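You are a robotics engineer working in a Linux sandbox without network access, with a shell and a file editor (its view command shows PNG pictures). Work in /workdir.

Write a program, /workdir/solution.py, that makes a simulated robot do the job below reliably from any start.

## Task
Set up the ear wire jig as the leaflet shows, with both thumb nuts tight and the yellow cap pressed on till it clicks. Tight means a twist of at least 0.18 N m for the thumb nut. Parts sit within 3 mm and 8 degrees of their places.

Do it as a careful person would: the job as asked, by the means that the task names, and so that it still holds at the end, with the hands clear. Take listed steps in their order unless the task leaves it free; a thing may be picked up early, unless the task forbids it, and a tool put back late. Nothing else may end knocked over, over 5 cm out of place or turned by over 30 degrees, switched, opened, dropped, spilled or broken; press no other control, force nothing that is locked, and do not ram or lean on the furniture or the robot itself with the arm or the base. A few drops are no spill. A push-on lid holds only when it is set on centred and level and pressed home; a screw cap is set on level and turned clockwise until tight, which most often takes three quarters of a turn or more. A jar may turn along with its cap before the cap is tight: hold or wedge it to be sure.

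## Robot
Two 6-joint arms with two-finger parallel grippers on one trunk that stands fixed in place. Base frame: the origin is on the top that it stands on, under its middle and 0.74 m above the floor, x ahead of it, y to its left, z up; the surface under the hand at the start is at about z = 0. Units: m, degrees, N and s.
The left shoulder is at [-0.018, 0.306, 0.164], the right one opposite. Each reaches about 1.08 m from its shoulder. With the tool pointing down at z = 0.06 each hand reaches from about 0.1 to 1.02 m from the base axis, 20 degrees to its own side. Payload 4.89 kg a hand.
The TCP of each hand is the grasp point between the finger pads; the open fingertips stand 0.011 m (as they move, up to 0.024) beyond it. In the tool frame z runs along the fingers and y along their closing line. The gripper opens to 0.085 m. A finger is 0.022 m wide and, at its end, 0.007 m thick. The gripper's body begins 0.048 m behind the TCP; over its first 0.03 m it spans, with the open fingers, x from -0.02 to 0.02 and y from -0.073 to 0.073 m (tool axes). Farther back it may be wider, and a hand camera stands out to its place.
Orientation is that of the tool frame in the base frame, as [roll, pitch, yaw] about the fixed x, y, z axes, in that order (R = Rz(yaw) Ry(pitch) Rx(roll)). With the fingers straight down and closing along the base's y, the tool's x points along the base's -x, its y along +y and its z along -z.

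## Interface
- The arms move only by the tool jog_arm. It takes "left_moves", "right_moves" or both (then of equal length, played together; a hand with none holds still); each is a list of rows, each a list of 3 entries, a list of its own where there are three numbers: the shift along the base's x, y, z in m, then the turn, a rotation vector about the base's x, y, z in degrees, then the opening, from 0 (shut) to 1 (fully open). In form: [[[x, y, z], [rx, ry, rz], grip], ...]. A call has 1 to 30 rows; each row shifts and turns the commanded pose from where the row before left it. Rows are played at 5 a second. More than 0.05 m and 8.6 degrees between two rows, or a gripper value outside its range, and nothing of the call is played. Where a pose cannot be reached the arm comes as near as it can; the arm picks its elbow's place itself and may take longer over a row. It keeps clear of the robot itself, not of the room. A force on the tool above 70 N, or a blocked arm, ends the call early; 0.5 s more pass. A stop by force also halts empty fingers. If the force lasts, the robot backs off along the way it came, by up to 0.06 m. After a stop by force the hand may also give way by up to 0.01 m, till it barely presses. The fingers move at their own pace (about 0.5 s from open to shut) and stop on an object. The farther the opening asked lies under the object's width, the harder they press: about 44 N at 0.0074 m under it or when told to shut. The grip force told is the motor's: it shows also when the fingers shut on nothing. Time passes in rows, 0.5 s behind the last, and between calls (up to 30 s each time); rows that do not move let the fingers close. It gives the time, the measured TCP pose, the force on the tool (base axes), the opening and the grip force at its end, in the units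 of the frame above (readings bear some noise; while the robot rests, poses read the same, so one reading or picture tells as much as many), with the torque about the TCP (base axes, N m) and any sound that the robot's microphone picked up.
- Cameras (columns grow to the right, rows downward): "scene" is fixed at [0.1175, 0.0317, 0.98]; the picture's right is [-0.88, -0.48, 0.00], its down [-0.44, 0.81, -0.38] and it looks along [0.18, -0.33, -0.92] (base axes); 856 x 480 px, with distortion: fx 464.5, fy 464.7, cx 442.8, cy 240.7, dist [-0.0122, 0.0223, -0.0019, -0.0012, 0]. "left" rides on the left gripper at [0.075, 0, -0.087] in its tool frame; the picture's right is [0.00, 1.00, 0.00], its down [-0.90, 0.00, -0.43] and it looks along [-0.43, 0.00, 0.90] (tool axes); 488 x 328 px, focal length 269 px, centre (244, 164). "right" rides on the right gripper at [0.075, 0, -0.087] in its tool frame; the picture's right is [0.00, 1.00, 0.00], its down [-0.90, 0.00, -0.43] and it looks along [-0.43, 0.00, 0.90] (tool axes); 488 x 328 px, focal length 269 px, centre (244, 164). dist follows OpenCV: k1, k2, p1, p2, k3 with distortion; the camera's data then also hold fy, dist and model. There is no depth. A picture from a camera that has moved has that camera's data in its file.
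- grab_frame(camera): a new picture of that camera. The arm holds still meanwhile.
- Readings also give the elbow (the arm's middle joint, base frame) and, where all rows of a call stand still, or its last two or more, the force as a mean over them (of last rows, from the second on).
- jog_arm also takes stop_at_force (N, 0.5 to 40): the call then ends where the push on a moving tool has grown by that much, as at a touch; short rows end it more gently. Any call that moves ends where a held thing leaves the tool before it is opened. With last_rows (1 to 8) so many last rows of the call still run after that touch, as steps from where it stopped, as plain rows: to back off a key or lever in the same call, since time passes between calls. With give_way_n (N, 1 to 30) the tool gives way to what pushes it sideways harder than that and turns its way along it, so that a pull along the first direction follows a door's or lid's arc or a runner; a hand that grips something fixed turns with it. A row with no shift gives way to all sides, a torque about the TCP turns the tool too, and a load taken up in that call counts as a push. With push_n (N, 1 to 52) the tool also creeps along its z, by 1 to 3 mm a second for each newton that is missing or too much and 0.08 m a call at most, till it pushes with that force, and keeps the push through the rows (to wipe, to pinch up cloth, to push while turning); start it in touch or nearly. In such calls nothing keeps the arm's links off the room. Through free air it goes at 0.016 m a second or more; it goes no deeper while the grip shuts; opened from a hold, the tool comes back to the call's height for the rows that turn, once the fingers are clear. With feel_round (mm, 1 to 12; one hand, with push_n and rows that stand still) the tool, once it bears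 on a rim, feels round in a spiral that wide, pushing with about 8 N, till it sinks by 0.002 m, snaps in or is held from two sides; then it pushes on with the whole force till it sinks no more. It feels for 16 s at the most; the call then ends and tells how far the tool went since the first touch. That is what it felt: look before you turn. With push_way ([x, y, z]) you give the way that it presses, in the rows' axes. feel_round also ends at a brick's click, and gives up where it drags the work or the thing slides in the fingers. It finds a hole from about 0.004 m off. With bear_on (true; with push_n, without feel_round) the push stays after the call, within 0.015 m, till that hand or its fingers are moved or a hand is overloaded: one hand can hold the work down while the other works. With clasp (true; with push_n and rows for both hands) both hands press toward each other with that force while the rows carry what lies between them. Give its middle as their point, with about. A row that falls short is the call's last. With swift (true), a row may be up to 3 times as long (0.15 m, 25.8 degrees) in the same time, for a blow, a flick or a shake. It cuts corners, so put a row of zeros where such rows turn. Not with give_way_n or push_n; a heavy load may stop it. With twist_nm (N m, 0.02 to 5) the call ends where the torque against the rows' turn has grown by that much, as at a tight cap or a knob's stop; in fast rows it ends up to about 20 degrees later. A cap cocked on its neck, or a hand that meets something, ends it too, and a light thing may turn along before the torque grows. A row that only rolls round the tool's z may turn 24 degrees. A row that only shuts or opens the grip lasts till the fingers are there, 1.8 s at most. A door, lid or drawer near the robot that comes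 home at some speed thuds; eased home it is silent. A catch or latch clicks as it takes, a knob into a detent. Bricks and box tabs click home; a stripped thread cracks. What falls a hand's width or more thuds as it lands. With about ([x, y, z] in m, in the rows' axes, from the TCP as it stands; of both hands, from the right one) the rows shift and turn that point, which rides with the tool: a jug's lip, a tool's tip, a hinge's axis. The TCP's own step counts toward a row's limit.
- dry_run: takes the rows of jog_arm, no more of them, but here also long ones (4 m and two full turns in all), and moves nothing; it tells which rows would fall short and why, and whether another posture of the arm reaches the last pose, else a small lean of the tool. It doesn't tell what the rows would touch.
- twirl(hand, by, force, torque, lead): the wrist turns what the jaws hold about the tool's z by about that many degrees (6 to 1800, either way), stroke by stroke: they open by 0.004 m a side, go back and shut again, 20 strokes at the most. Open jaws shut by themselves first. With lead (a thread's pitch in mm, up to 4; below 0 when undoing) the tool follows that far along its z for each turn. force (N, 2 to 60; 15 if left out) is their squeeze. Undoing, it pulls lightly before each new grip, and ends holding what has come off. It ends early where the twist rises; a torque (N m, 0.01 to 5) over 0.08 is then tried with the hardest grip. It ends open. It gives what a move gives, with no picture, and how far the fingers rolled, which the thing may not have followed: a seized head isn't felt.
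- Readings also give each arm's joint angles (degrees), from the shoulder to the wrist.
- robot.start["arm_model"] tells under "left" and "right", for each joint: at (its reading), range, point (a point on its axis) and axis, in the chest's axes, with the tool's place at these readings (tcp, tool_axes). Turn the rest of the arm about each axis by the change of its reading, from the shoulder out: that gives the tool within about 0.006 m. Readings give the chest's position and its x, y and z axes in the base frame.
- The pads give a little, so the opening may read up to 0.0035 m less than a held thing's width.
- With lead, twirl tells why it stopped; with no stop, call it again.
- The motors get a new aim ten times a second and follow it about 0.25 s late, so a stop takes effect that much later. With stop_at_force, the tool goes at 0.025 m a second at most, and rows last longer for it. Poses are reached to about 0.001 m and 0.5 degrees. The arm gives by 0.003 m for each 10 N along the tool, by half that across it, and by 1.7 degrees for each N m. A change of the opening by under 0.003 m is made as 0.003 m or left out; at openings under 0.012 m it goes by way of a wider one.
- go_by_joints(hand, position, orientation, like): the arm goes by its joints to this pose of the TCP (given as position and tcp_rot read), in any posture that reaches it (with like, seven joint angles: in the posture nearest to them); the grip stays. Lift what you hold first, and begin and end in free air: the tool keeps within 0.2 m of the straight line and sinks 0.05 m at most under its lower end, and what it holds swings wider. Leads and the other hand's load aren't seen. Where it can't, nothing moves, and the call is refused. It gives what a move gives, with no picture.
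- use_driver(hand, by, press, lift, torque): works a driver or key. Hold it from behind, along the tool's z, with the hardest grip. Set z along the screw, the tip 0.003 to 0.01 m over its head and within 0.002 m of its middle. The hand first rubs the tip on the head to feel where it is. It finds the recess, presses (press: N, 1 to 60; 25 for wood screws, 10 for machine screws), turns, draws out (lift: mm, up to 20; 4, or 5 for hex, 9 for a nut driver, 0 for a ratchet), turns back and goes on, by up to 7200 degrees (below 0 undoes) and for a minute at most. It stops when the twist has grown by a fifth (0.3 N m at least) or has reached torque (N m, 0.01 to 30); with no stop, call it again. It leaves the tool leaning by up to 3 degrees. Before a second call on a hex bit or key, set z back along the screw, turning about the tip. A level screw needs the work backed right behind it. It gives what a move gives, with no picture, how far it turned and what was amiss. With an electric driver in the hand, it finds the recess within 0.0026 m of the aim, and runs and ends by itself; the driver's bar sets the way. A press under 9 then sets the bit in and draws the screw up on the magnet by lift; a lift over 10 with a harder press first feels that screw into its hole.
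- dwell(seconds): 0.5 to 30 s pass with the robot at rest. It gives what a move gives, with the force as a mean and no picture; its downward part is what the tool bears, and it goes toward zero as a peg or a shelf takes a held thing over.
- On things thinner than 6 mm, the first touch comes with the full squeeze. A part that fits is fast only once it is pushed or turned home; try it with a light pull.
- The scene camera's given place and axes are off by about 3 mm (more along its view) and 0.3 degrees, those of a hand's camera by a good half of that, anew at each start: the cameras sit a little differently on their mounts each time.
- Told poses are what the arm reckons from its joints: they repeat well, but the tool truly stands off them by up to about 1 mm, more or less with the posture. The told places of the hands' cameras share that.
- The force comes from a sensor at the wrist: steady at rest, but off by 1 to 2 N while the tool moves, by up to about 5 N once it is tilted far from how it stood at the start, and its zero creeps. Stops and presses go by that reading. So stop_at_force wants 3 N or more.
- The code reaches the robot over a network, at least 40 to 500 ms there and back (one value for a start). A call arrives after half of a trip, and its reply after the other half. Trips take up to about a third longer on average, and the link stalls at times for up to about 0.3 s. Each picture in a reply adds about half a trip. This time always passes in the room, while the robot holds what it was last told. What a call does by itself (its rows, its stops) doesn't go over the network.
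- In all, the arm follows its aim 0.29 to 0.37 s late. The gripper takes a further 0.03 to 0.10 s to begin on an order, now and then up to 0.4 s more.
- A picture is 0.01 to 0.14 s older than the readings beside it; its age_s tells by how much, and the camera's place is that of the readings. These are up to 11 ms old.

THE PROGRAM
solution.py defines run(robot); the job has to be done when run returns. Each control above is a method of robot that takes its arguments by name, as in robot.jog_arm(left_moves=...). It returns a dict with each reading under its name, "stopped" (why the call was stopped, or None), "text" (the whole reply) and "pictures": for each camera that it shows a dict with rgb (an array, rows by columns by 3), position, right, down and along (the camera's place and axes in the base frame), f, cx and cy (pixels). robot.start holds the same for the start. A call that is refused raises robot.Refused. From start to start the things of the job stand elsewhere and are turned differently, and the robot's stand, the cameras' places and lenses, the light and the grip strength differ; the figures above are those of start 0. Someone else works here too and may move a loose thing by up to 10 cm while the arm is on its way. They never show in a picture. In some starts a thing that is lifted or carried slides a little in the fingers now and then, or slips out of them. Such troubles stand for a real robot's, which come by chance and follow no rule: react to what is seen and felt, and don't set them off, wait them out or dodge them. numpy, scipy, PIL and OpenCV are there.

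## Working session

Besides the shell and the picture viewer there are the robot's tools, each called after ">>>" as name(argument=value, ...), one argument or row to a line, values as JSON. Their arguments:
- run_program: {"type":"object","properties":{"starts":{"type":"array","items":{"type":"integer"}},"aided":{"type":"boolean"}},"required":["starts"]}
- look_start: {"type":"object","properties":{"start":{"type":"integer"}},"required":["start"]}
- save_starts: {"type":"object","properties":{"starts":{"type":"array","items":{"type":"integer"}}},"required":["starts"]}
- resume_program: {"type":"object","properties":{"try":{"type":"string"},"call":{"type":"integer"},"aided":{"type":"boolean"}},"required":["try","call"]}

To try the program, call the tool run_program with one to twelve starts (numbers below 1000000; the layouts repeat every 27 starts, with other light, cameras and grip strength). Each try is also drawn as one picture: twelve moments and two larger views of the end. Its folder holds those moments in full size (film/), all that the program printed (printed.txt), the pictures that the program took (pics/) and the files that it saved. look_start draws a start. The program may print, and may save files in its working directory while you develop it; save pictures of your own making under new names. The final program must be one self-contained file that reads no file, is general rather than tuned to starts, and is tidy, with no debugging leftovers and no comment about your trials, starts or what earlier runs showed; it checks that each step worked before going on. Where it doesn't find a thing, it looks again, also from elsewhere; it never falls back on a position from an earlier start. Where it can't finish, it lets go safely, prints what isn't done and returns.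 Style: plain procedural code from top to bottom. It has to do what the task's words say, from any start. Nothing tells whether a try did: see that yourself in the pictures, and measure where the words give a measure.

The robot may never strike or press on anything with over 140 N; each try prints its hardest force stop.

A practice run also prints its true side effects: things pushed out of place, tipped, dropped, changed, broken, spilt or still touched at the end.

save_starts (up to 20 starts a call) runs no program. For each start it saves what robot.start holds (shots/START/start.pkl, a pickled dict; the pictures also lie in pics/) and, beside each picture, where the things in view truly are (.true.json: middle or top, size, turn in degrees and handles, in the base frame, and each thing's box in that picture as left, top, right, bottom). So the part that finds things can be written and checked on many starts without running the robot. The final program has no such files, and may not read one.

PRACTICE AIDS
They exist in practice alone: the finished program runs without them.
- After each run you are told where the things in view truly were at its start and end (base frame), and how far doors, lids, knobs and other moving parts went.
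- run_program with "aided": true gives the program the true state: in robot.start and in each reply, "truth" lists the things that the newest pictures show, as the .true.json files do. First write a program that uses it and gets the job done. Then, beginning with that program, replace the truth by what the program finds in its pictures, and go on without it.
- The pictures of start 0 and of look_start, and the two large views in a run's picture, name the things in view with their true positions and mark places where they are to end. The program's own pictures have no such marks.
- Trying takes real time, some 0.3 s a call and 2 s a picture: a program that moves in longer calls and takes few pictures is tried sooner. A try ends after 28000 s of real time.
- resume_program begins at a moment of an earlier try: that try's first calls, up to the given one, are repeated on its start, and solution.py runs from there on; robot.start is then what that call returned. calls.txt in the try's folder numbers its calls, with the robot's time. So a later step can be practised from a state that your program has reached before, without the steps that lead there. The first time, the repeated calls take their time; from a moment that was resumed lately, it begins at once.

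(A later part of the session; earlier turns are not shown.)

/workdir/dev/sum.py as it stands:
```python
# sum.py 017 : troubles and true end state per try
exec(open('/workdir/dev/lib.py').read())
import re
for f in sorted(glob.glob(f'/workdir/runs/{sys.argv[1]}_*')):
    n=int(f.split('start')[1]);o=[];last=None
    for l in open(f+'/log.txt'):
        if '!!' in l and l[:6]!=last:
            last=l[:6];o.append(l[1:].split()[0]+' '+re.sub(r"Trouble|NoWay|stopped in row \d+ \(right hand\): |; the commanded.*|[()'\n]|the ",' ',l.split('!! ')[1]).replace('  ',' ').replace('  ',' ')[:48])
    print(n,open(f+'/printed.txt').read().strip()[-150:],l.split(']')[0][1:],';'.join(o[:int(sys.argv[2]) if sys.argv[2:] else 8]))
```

>>> run_program(
  starts=[103,110,111,113,114,115,116,117,118,119],
  aided=true,
)

```text
start 103: the program ran to its end; ended at 1537 s after 485 calls; force stops 0; side effects: none; picture: runs/017_start103/film.png
truly, at the start (base frame, m): large former middle [0.39, -0.826, 0.017], turned -153.0 degrees; small former middle [0.151, -0.734, 0.017], turned 132.0 degrees; stop peg middle [0.354, -0.78, 0.017], turned 84.0 degrees; stop peg middle [0.322, -0.97, 0.017], turned 169.0 degrees; stop peg middle [0.193, -0.759, 0.017], turned 19.0 degrees; wire guide middle [0.398, -0.479, 0.006], turned 11.0 degrees; bending lever middle [0.414, -0.674, 0.013], turned -101.0 degrees; thumb nut middle [0.103, -0.716, 0.008], turned 1.0 degrees; thumb nut middle [0.237, -0.287, 0.008], turned 130.0 degrees; pivot cap middle [0.297, -0.339, 0.008], turned 13.0 degrees; leaflet middle [0.58, 0.08, 0.133], turned -90.0 degrees; ladybird spot middle [0.441, -0.09, 0.007], turned 90.0 degrees; ladybird spot middle [0.441, -0.142, 0.007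], turned 90.0 degrees; ladybird collar middle [0.377, -0.12, 0.006], turned -90.0 degrees; ladybird eye middle [0.441, -0.194, 0.007], turned 90.0 degrees; ladybird eye middle [0.441, -0.244, 0.007], turned 90.0 degrees
truly, at the end (base frame, m): stop peg middle [0.322, -0.97, 0.017], turned 169.0 degrees; wire guide middle [0.267, -0.548, 0.026], turned 90.0 degrees; bending lever middle [0.327, -0.672, 0.033], turned -90.0 degrees; nylon roller middle [0.128, -0.497, 0.007], turned 104.0 degrees; thumb nut middle [0.233, -0.548, 0.039], turned 113.0 degrees; pivot cap middle [0.327, -0.596, 0.04], turned 58.0 degrees; right wing case middle [0.262, -0.213, 0.006], turned -90.0 degrees; ladybird head middle [0.377, -0.225, 0.006], turned -90.0 degrees; ladybird eye middle [0.441, -0.244, 0.007], turned 90.0 degrees; left wing case middle [0.262, -0.117, 0.006], turned -90.0 degrees; ladybird leg middle [0.394, 0.358, 0.005], turned 0.0 degrees; ladybird eye middle [0.441, -0.194, 0.007], turned 90.0 degrees
Stopped, as the arm fell short.  Not fitted: nylon roller, small former, large former, stop peg, stop peg, stop peg.

start 110: the program ran to its end; ended at 2300 s after 1121 calls; force stops 0; side effects: none; picture: runs/017_start110/film.png
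truly, at the start (base frame, m): large former middle [0.433, -0.58, 0.017], turned 89.0 degrees; small former middle [0.453, -0.821, 0.017], turned -54.0 degrees; stop peg middle [0.182, -0.683, 0.017], turned 67.0 degrees; stop peg middle [0.204, -0.818, 0.017], turned 86.0 degrees; stop peg middle [0.229, -0.666, 0.017], turned 124.0 degrees; bending lever middle [0.136, -0.258, 0.013], turned 176.0 degrees; nylon roller middle [0.419, -0.418, 0.007], turned -135.0 degrees; thumb nut middle [0.347, -0.406, 0.008], turned 162.0 degrees; pivot cap middle [0.209, -0.614, 0.008], turned 147.0 degrees; leaflet middle [0.63, 0.13, 0.133], turned -90.0 degrees; ladybird spot middle [0.491, -0.04, 0.007], turned 90.0 degrees; ladybird spot middle [0.491, -0.092, 0.007], turned 90.0 degrees; ladybird collar middle [0.427, -0.07, 0.006], turned -90.0 degrees; ladybird eye middle [0.491, -0.144, 0.007], turned 90.0 degrees; ladybird eye middle [0.491, -0.194, 0.007], turned 90.0 degrees; ladybird head middle [0.427, -0.175, 0.006], turned -90.0 degrees
truly, at the end (base frame, m): large former middle [0.433, -0.58, 0.017], turned 89.0 degrees; small former middle [0.453, -0.821, 0.017], turned -54.0 degrees; stop peg middle [0.182, -0.683, 0.017], turned 67.0 degrees; stop peg middle [0.204, -0.818, 0.017], turned 86.0 degrees; stop peg middle [0.229, -0.666, 0.017], turned 124.0 degrees; wire guide middle [0.318, -0.498, 0.026], turned -90.0 degrees; bending lever middle [0.378, -0.622, 0.033], turned -90.0 degrees; nylon roller middle [0.419, -0.418, 0.007], turned -135.0 degrees; thumb nut middle [0.283, -0.498, 0.039], turned 126.0 degrees; thumb nut middle [0.351, -0.498, 0.039], turned 143.0 degrees; pivot cap middle [0.3, -0.583, 0.028], turned -127.0 degrees; right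 wing case middle [0.312, -0.163, 0.006], turned -90.0 degrees; ladybird head middle [0.427, -0.175, 0.006], turned -90.0 degrees; left wing case middle [0.312, -0.067, 0.006], turned -90.0 degrees; ladybird eye middle [0.491, -0.194, 0.007], turned 90.0 degrees
Stopped, as the pivot cap cannot be got at.  Not fitted: pivot cap, nylon roller, small former, large former, stop peg, stop peg, stop peg.

start 111: the program ran to its end; ended at 3297 s after 1767 calls; force stops 0; side effects: none; picture: runs/017_start111/film.png
truly, at the start (base frame, m): large former middle [0.369, -0.417, 0.017], turned -120.0 degrees; stop peg middle [0.264, -0.42, 0.017], turned 18.0 degrees; stop peg middle [0.478, -0.205, 0.017], turned -34.0 degrees; stop peg middle [0.224, -0.421, 0.017], turned -157.0 degrees; wire guide middle [0.176, -0.289, 0.006], turned 103.0 degrees; bending lever middle [0.453, -0.488, 0.013], turned -103.0 degrees; nylon roller middle [0.438, -0.245, 0.007], turned -116.0 degrees; thumb nut middle [0.263, -0.068, 0.008], turned 179.0 degrees; thumb nut middle [0.297, 0.043, 0.008], turned 91.0 degrees; pivot cap middle [0.272, -0.118, 0.008], turned -107.0 degrees; leaflet middle [0.613, -0.227, 0.133], turned -91.0 degrees; ladybird eye middle [0.491, 0.106, 0.007], turned 90.0 degrees; ladybird eye middle [0.491, 0.156, 0.007], turned 90.0 degrees; ladybird head middle [0.427, 0.125, 0.006], turned -90.0 degrees; ladybird spot middle [0.491, 0.208, 0.007], turned 90.0 degrees; right wing case middle [0.312, 0.137, 0.006], turned -90.0 degrees
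truly, at the end (base frame, m): large former middle [0.356, -0.412, 0.014], turned -16.0 degrees; small former middle [0.206, -0.629, 0.017], turned 97.0 degrees; stop peg middle [0.264, -0.42, 0.017], turned 18.0 degrees; stop peg middle [0.478, -0.205, 0.017], turned -34.0 degrees; stop peg middle [0.224, -0.421, 0.017], turned -157.0 degrees; wire guide middle [0.317, -0.197, 0.026], turned 90.0 degrees; bending lever middle [0.399, -0.32, 0.037], turned -76.0 degrees; nylon roller middle [0.438, -0.245, 0.007], turned -116.0 degrees; thumb nut middle [0.351, -0.198, 0.039], turned 148.0 degrees; thumb nut middle [0.283, -0.198, 0.039], turned 55.0 degrees; pivot cap middle [0.382, -0.251, 0.052], turned -125.0 degrees; leaflet middle [0.63, 0.43, 0.133], turned -90.0 degrees; leaflet middle [0.613, -0.227, 0.133], turned -91.0 degrees
Stopped, as no pivot cap was found.  Not fitted: pivot cap, nylon roller, small former, large former, stop peg, stop peg, stop peg.

start 113: the program ran to its end; ended at 1260 s after 512 calls; force stops 0; side effects: none; picture: runs/017_start113/film.png
truly, at the start (base frame, m): large former middle [0.308, -0.433, 0.017], turned -99.0 degrees; small former middle [0.444, -0.458, 0.017], turned 153.0 degrees; stop peg middle [0.488, -0.214, 0.017], turned -1.0 degrees; stop peg middle [0.193, -0.624, 0.017], turned -30.0 degrees; stop peg middle [0.547, -0.484, 0.017], turned 169.0 degrees; wire guide middle [0.194, 0.035, 0.006], turned 127.0 degrees; bending lever middle [0.139, -0.27, 0.013], turned -76.0 degrees; nylon roller middle [0.304, -0.059, 0.007], turned 129.0 degrees; thumb nut middle [0.48, -0.171, 0.008], turned 77.0 degrees; thumb nut middle [0.246, -0.091, 0.008], turned -145.0 degrees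; pivot cap middle [0.233, -0.269, 0.008], turned -137.0 degrees; ladybird eye middle [0.491, 0.106, 0.007], turned 90.0 degrees; ladybird head middle [0.427, 0.125, 0.006], turned -90.0 degrees; ladybird eye middle [0.491, 0.156, 0.007], turned 90.0 degrees; leaflet middle [0.63, -0.234, 0.133], turned -89.0 degrees; right wing case middle [0.312, 0.137, 0.006], turned -90.0 degrees
truly, at the end (base frame, m): large former middle [0.305, -0.314, 0.023], turned -144.0 degrees; small former middle [0.338, -0.28, 0.023], turned -177.0 degrees; stop peg middle [0.338, -0.348, 0.023], turned 45.0 degrees; stop peg middle [0.304, -0.246, 0.023], turned -105.0 degrees; stop peg middle [0.305, -0.348, 0.023], turned 139.0 degrees; wire guide middle [0.317, -0.197, 0.026], turned 90.0 degrees; bending lever middle [0.378, -0.323, 0.033], turned -90.0 degrees; nylon roller middle [0.378, -0.291, 0.039], turned 84.0 degrees; thumb nut middle [0.351, -0.198, 0.039], turned 111.0 degrees; thumb nut middle [0.283, -0.198, 0.039], turned -173.0 degrees; pivot cap middle [0.377, -0.246, 0.04], turned -107.0 degrees; leaflet middle [0.63, 0.43, 0.133], turned -90.0 degrees
The jig is set up.

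start 114: the program ran to its end; ended at 1269 s after 502 calls; force stops 0; side effects: none; picture: runs/017_start114/film.png
truly, at the start (base frame, m): large former middle [0.463, -0.476, 0.017], turned 22.0 degrees; small former middle [0.486, -0.416, 0.017], turned -22.0 degrees; stop peg middle [0.42, -0.416, 0.017], turned 157.0 degrees; stop peg middle [0.307, -0.621, 0.017], turned 164.0 degrees; stop peg middle [0.239, -0.364, 0.017], turned -59.0 degrees; wire guide middle [0.35, 0.023, 0.006], turned -90.0 degrees; bending lever middle [0.452, -0.28, 0.013], turned 116.0 degrees; nylon roller middle [0.267, -0.057, 0.007], turned -100.0 degrees; thumb nut middle [0.116, -0.001, 0.008], turned 60.0 degrees; thumb nut middle [0.194, 0.087, 0.008], turned -1.0 degrees; pivot cap middle [0.472, -0.082, 0.008], turned 19.0 degrees; leaflet middle [0.621, -0.276, 0.133], turned -89.0 degrees; ladybird eye middle [0.491, 0.106, 0.007], turned 90.0 degrees; ladybird eye middle [0.491, 0.156, 0.007], turned 90.0 degrees; ladybird head middle [0.427, 0.125, 0.006], turned -90.0 degrees; ladybird spot middle [0.491, 0.208, 0.007], turned 90.0 degrees
truly, at the end (base frame, m): large former middle [0.304, -0.314, 0.023], turned -23.0 degrees; small former middle [0.338, -0.28, 0.023], turned -7.0 degrees; stop peg middle [0.339, -0.348, 0.023], turned 156.0 degrees; stop peg middle [0.304, -0.348, 0.023], turned -121.0 degrees; stop peg middle [0.304, -0.245, 0.023], turned -104.0 degrees; wire guide middle [0.317, -0.198, 0.026], turned -90.0 degrees; bending lever middle [0.377, -0.322, 0.033], turned -91.0 degrees; nylon roller middle [0.377, -0.291, 0.039], turned -146.0 degrees; thumb nut middle [0.351, -0.198, 0.039], turned 10.0 degrees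; thumb nut middle [0.283, -0.198, 0.039], turned -63.0 degrees; pivot cap middle [0.377, -0.246, 0.04], turned 4.0 degrees; leaflet middle [0.63, 0.43, 0.133], turned -90.0 degrees; leaf plaque middle [0.373, 0.43, 0.018], turned -90.0 degrees; leaflet middle [0.621, -0.276, 0.133], turned -89.0 degrees
The jig is set up.

start 115: the program ran to its end; ended at 1378 s after 563 calls; force stops 0; side effects: none; picture: runs/017_start115/film.png
truly, at the start (base frame, m): large former middle [0.228, -0.447, 0.017], turned -60.0 degrees; small former middle [0.213, -0.632, 0.017], turned 116.0 degrees; stop peg middle [0.201, -0.317, 0.017], turned -144.0 degrees; stop peg middle [0.388, -0.61, 0.017], turned 150.0 degrees; stop peg middle [0.434, -0.411, 0.017], turned -132.0 degrees; wire guide middle [0.353, -0.003, 0.006], turned -15.0 degrees; bending lever middle [0.451, -0.281, 0.013], turned -90.0 degrees; nylon roller middle [0.199, 0.035, 0.007], turned -75.0 degrees; thumb nut middle [0.168, -0.233, 0.008], turned -82.0 degrees; thumb nut middle [0.364, -0.132, 0.008], turned 2.0 degrees; pivot cap middle [0.11, -0.099, 0.008], turned -127.0 degrees; ladybird eye middle [0.491, 0.106, 0.007], turned 90.0 degrees; leaflet middle [0.59, -0.297, 0.133], turned -92.0 degrees; ladybird eye middle [0.491, 0.156, 0.007], turned 90.0 degrees; ladybird head middle [0.427, 0.125, 0.006], turned -90.0 degrees; ladybird spot middle [0.491, 0.208, 0.007], turned 90.0 degrees
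truly, at the end (base frame, m): large former middle [0.304, -0.314, 0.023], turned -105.0 degrees; small former middle [0.338, -0.28, 0.023], turned -139.0 degrees; stop peg middle [0.339, -0.348, 0.023], turned -128.0 degrees; stop peg middle [0.304, -0.348, 0.023], turned 140.0 degrees; stop peg middle [0.304, -0.246, 0.023], turned -102.0 degrees; wire guide middle [0.317, -0.198, 0.026], turned -90.0 degrees; bending lever middle [0.378, -0.322, 0.033], turned -90.0 degrees; nylon roller middle [0.377, -0.291, 0.039], turned -135.0 degrees; thumb nut middle [0.283, -0.198, 0.039], turned -142.0 degrees; thumb nut middle [0.351, -0.198, 0.039], turned 0.0 degrees; pivot cap middle [0.377, -0.246, 0.04], turned -172.0 degrees; leaflet middle [0.63, 0.43, 0.133], turned -90.0 degrees; leaflet middle [0.59, -0.297, 0.133], turned -92.0 degrees
The jig is set up.

start 116: the program ran to its end; ended at 1408 s after 691 calls; force stops 0; side effects: none; picture: runs/017_start116/film.png
truly, at the start (base frame, m): large former middle [0.458, -0.609, 0.017], turned -26.0 degrees; small former middle [0.201, -0.645, 0.017], turned -35.0 degrees; stop peg middle [0.202, -0.311, 0.017], turned -139.0 degrees; stop peg middle [0.451, -0.457, 0.017], turned -153.0 degrees; stop peg middle [0.413, -0.75, 0.017], turned 43.0 degrees; wire guide middle [0.27, -0.072, 0.006], turned -88.0 degrees; bending lever middle [0.472, -0.119, 0.013], turned 46.0 degrees; nylon roller middle [0.234, -0.263, 0.007], turned -21.0 degrees; thumb nut middle [0.069, -0.181, 0.008], turned 160.0 degrees; thumb nut middle [0.363, -0.117, 0.008], turned 164.0 degrees; pivot cap middle [0.305, -0.146, 0.008], turned -138.0 degrees; ladybird head middle [0.427, 0.025, 0.006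], turned -90.0 degrees; right wing case middle [0.312, 0.037, 0.006], turned -90.0 degrees; ladybird eye middle [0.491, 0.006, 0.007], turned 90.0 degrees; ladybird eye middle [0.491, 0.056, 0.007], turned 90.0 degrees; ladybird collar middle [0.426, 0.13, 0.006], turned -90.0 degrees
truly, at the end (base frame, m): large former middle [0.304, -0.414, 0.023], turned 19.0 degrees; small former middle [0.338, -0.38, 0.023], turned -141.0 degrees; stop peg middle [0.304, -0.346, 0.023], turned -139.0 degrees; stop peg middle [0.338, -0.448, 0.023], turned -168.0 degrees; stop peg middle [0.304, -0.448, 0.023], turned -166.0 degrees; wire guide middle [0.317, -0.298, 0.026], turned -90.0 degrees; bending lever middle [0.377, -0.423, 0.033], turned -90.0 degrees; nylon roller middle [0.378, -0.392, 0.039], turned 54.0 degrees; thumb nut middle [0.351, -0.298, 0.039], turned 104.0 degrees; thumb nut middle [0.283, -0.298, 0.039], turned 115.0 degrees; pivot cap middle [0.377, -0.346, 0.04], turned 177.0 degrees; leaflet middle [0.63, 0.33, 0.133], turned -90.0 degrees; leaf plaque middle [0.373, 0.33, 0.018], turned -90.0 degrees
The jig is set up.

start 117: the program ran to its end; ended at 1561 s after 672 calls; force stops 0; side effects: none; picture: runs/017_start117/film.png
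truly, at the start (base frame, m): small former middle [0.354, -0.938, 0.017], turned -173.0 degrees; stop peg middle [0.14, -0.71, 0.017], turned 156.0 degrees; stop peg middle [0.478, -0.703, 0.017], turned 168.0 degrees; stop peg middle [0.21, -0.865, 0.017], turned -25.0 degrees; wire guide middle [0.143, -0.621, 0.006], turned -5.0 degrees; bending lever middle [0.258, -0.419, 0.013], turned -165.0 degrees; nylon roller middle [0.229, -0.554, 0.007], turned -179.0 degrees; thumb nut middle [0.263, -0.263, 0.008], turned -144.0 degrees; thumb nut middle [0.449, -0.471, 0.008], turned -47.0 degrees; pivot cap middle [0.193, -0.307, 0.008], turned 74.0 degrees; ladybird collar middle [0.427, -0.07, 0.006], turned -90.0 degrees; left wing case middle [0.312, -0.067, 0.006], turned -90.0 degrees; ladybird spot middle [0.491, -0.04, 0.007], turned 90.0 degrees; ladybird spot middle [0.491, -0.092, 0.007], turned 90.0 degrees; right wing case middle [0.312, -0.163, 0.006], turned -90.0 degrees; ladybird head middle [0.427, -0.175, 0.006], turned -90.0 degrees
truly, at the end (base frame, m): large former middle [0.304, -0.614, 0.023], turned -93.0 degrees; small former middle [0.338, -0.579, 0.023], turned -139.0 degrees; stop peg middle [0.338, -0.648, 0.023], turned -160.0 degrees; stop peg middle [0.304, -0.545, 0.023], turned 168.0 degrees; stop peg middle [0.305, -0.648, 0.023], turned 140.0 degrees; wire guide middle [0.317, -0.497, 0.026], turned 90.0 degrees; bending lever middle [0.378, -0.623, 0.033], turned -90.0 degrees; nylon roller middle [0.377, -0.591, 0.039], turned 112.0 degrees; thumb nut middle [0.283, -0.498, 0.039], turned -127.0 degrees; thumb nut middle [0.351, -0.498, 0.039], turned -70.0 degrees; pivot cap middle [0.377, -0.546, 0.04], turned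 90.0 degrees; right wing case middle [0.312, -0.163, 0.006], turned -90.0 degrees; ladybird head middle [0.427, -0.175, 0.006], turned -90.0 degrees; left wing case middle [0.312, -0.067, 0.006], turned -90.0 degrees; ladybird eye middle [0.491, -0.194, 0.007], turned 90.0 degrees
The jig is set up.

start 118: the program ran to its end; ended at 1334 s after 606 calls; force stops 0; side effects: none; picture: runs/017_start118/film.png
truly, at the start (base frame, m): large former middle [0.504, -0.766, 0.017], turned -147.0 degrees; small former middle [0.225, -0.661, 0.017], turned 154.0 degrees; stop peg middle [0.314, -0.847, 0.017], turned -120.0 degrees; stop peg middle [0.138, -0.834, 0.017], turned 121.0 degrees; stop peg middle [0.446, -0.641, 0.017], turned -85.0 degrees; wire guide middle [0.179, -0.489, 0.006], turned 119.0 degrees; bending lever middle [0.459, -0.495, 0.013], turned -102.0 degrees; nylon roller middle [0.487, -0.313, 0.007], turned -110.0 degrees; thumb nut middle [0.368, -0.203, 0.008], turned -138.0 degrees; thumb nut middle [0.332, -0.313, 0.008], turned 162.0 degrees; pivot cap middle [0.276, -0.333, 0.008], turned -1.0 degrees; ladybird head middle [0.427, -0.075, 0.006], turned -90.0 degrees; right wing case middle [0.312, -0.063, 0.006], turned -90.0 degrees; ladybird collar middle [0.426, 0.03, 0.006], turned -90.0 degrees; ladybird eye middle [0.491, -0.044, 0.007], turned 90.0 degrees; left wing case middle [0.312, 0.033, 0.006], turned -90.0 degrees
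truly, at the end (base frame, m): large former middle [0.304, -0.514, 0.023], turned -147.0 degrees; small former middle [0.338, -0.48, 0.023], turned -161.0 degrees; stop peg middle [0.304, -0.446, 0.023], turned 166.0 degrees; stop peg middle [0.304, -0.548, 0.023], turned 91.0 degrees; stop peg middle [0.338, -0.548, 0.023], turned -84.0 degrees; wire guide middle [0.317, -0.398, 0.026], turned 90.0 degrees; bending lever middle [0.378, -0.523, 0.033], turned -90.0 degrees; nylon roller middle [0.378, -0.491, 0.039], turned -141.0 degrees; thumb nut middle [0.283, -0.398, 0.039], turned 145.0 degrees; thumb nut middle [0.351, -0.398, 0.039], turned 155.0 degrees; pivot cap middle [0.377, -0.446, 0.04], turned 44.0 degrees; right wing case middle [0.312, -0.063, 0.006], turned -90.0 degrees; ladybird head middle [0.427, -0.075, 0.006], turned -90.0 degrees
The jig is set up.

start 119: the program ran to its end; ended at 1109 s after 508 calls; force stops 0; side effects: none; picture: runs/017_start119/film.png
truly, at the start (base frame, m): large former middle [0.471, -0.761, 0.017], turned 175.0 degrees; small former middle [0.344, -0.309, 0.017], turned -86.0 degrees; stop peg middle [0.233, -0.683, 0.017], turned 24.0 degrees; stop peg middle [0.407, -0.643, 0.017], turned -102.0 degrees; stop peg middle [0.17, -0.625, 0.017], turned 99.0 degrees; wire guide middle [0.163, -0.525, 0.006], turned -158.0 degrees; bending lever middle [0.225, -0.275, 0.013], turned 178.0 degrees; nylon roller middle [0.259, -0.208, 0.007], turned 98.0 degrees; thumb nut middle [0.226, -0.323, 0.008], turned 141.0 degrees; thumb nut middle [0.383, -0.137, 0.008], turned 62.0 degrees; pivot cap middle [0.396, -0.296, 0.008], turned 86.0 degrees; ladybird eye middle [0.491, -0.044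, 0.007], turned 90.0 degrees; ladybird eye middle [0.491, -0.094, 0.007], turned 90.0 degrees; ladybird spot middle [0.491, 0.008, 0.007], turned 90.0 degrees; ladybird head middle [0.427, -0.075, 0.006], turned -90.0 degrees; ladybird spot middle [0.491, 0.06, 0.007], turned 90.0 degrees
truly, at the end (base frame, m): large former middle [0.305, -0.514, 0.023], turned 175.0 degrees; small former middle [0.338, -0.48, 0.023], turned -116.0 degrees; stop peg middle [0.305, -0.548, 0.023], turned 125.0 degrees; stop peg middle [0.338, -0.548, 0.023], turned -102.0 degrees; stop peg middle [0.304, -0.446, 0.023], turned 24.0 degrees; wire guide middle [0.317, -0.398, 0.026], turned -90.0 degrees; bending lever middle [0.378, -0.523, 0.033], turned -89.0 degrees; nylon roller middle [0.377, -0.491, 0.039], turned 38.0 degrees; thumb nut middle [0.351, -0.398, 0.039], turned 124.0 degrees; thumb nut middle [0.283, -0.398, 0.039], turned 34.0 degrees; pivot cap middle [0.377, -0.446, 0.04], turned 56.0 degrees; leaflet middle [0.58, -0.378, 0.133], turned -103.0 degrees; right wing case middle [0.312, -0.063, 0.006], turned -90.0 degrees; ladybird head middle [0.427, -0.075, 0.006], turned -90.0 degrees
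The jig is set up.
```

```bash
cd /workdir && wc -l dev/src/* && python dev/sum.py 017 | tail -60
```

```text
  108 dev/src/a_geometry.py
   73 dev/src/b_drawings.py
  171 dev/src/c_robot.py
  146 dev/src/d_motion.py
  209 dev/src/e_camera.py
  105 dev/src/f_jig.py
  272 dev/src/g_parts.py
  130 dev/src/h_planning.py
  185 dev/src/i_handling.py
  134 dev/src/z_run.py
 1533 total
103 Stopped, as the arm fell short.  Not fitted: nylon roller, small former, large former, stop peg, stop peg, stop peg. 485 1537s cpu201 461 take  arm fell short ;463 recover  arm fell short ;465 recover  arm fell short ;467 recover  arm fell short ;469 recover  arm fell short ;471 recover  arm fell short ;473 recover  arm fell short ;475 recover  arm fell short 
110 Stopped, as the pivot cap cannot be got at.  Not fitted: pivot cap, nylon roller, small former, large former, stop peg, stop peg, stop peg. 1121 2300s cpu688 345 find no bending lever was found ;508 find no bending lever was found ;671 find no bending lever was found ;764 insert  held thing left tool ;819 take  pivot cap cannot be got at ;838 take  pivot cap cannot be got at ;894 take  pivot cap cannot be got at ;950 take  pivot cap cannot be got at 
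111 Stopped, as no pivot cap was found.  Not fitted: pivot cap, nylon roller, small former, large former, stop peg, stop peg, stop peg. 1767 3297s cpu858 460 find no pivot cap was found ;623 find no pivot cap was found ;786 find no pivot cap was found ;949 find no pivot cap was found ;1112 find no pivot cap was found ;1275 find no pivot cap was found ;1438 find no pivot cap was found ;1601 find no pivot cap was found 
113 The jig is set up. 512 1259s cpu203 
114 The jig is set up. 502 1268s cpu122 
115 The jig is set up. 563 1378s cpu160 
116 The jig is set up. 691 1408s cpu171 97 insert  held thing left tool ;163 insert  held thing left tool ;191 survey  arm touched something ;214 take  thumb nut is no longer where it was 
117 The jig is set up. 672 1561s cpu210 154 insert  held thing left tool ;429 take  fingers did not close on small former 
118 The jig is set up. 606 1334s cpu276 499 take  stop peg cannot be got at 
119 The jig is set up. 508 1109s cpu113 
```

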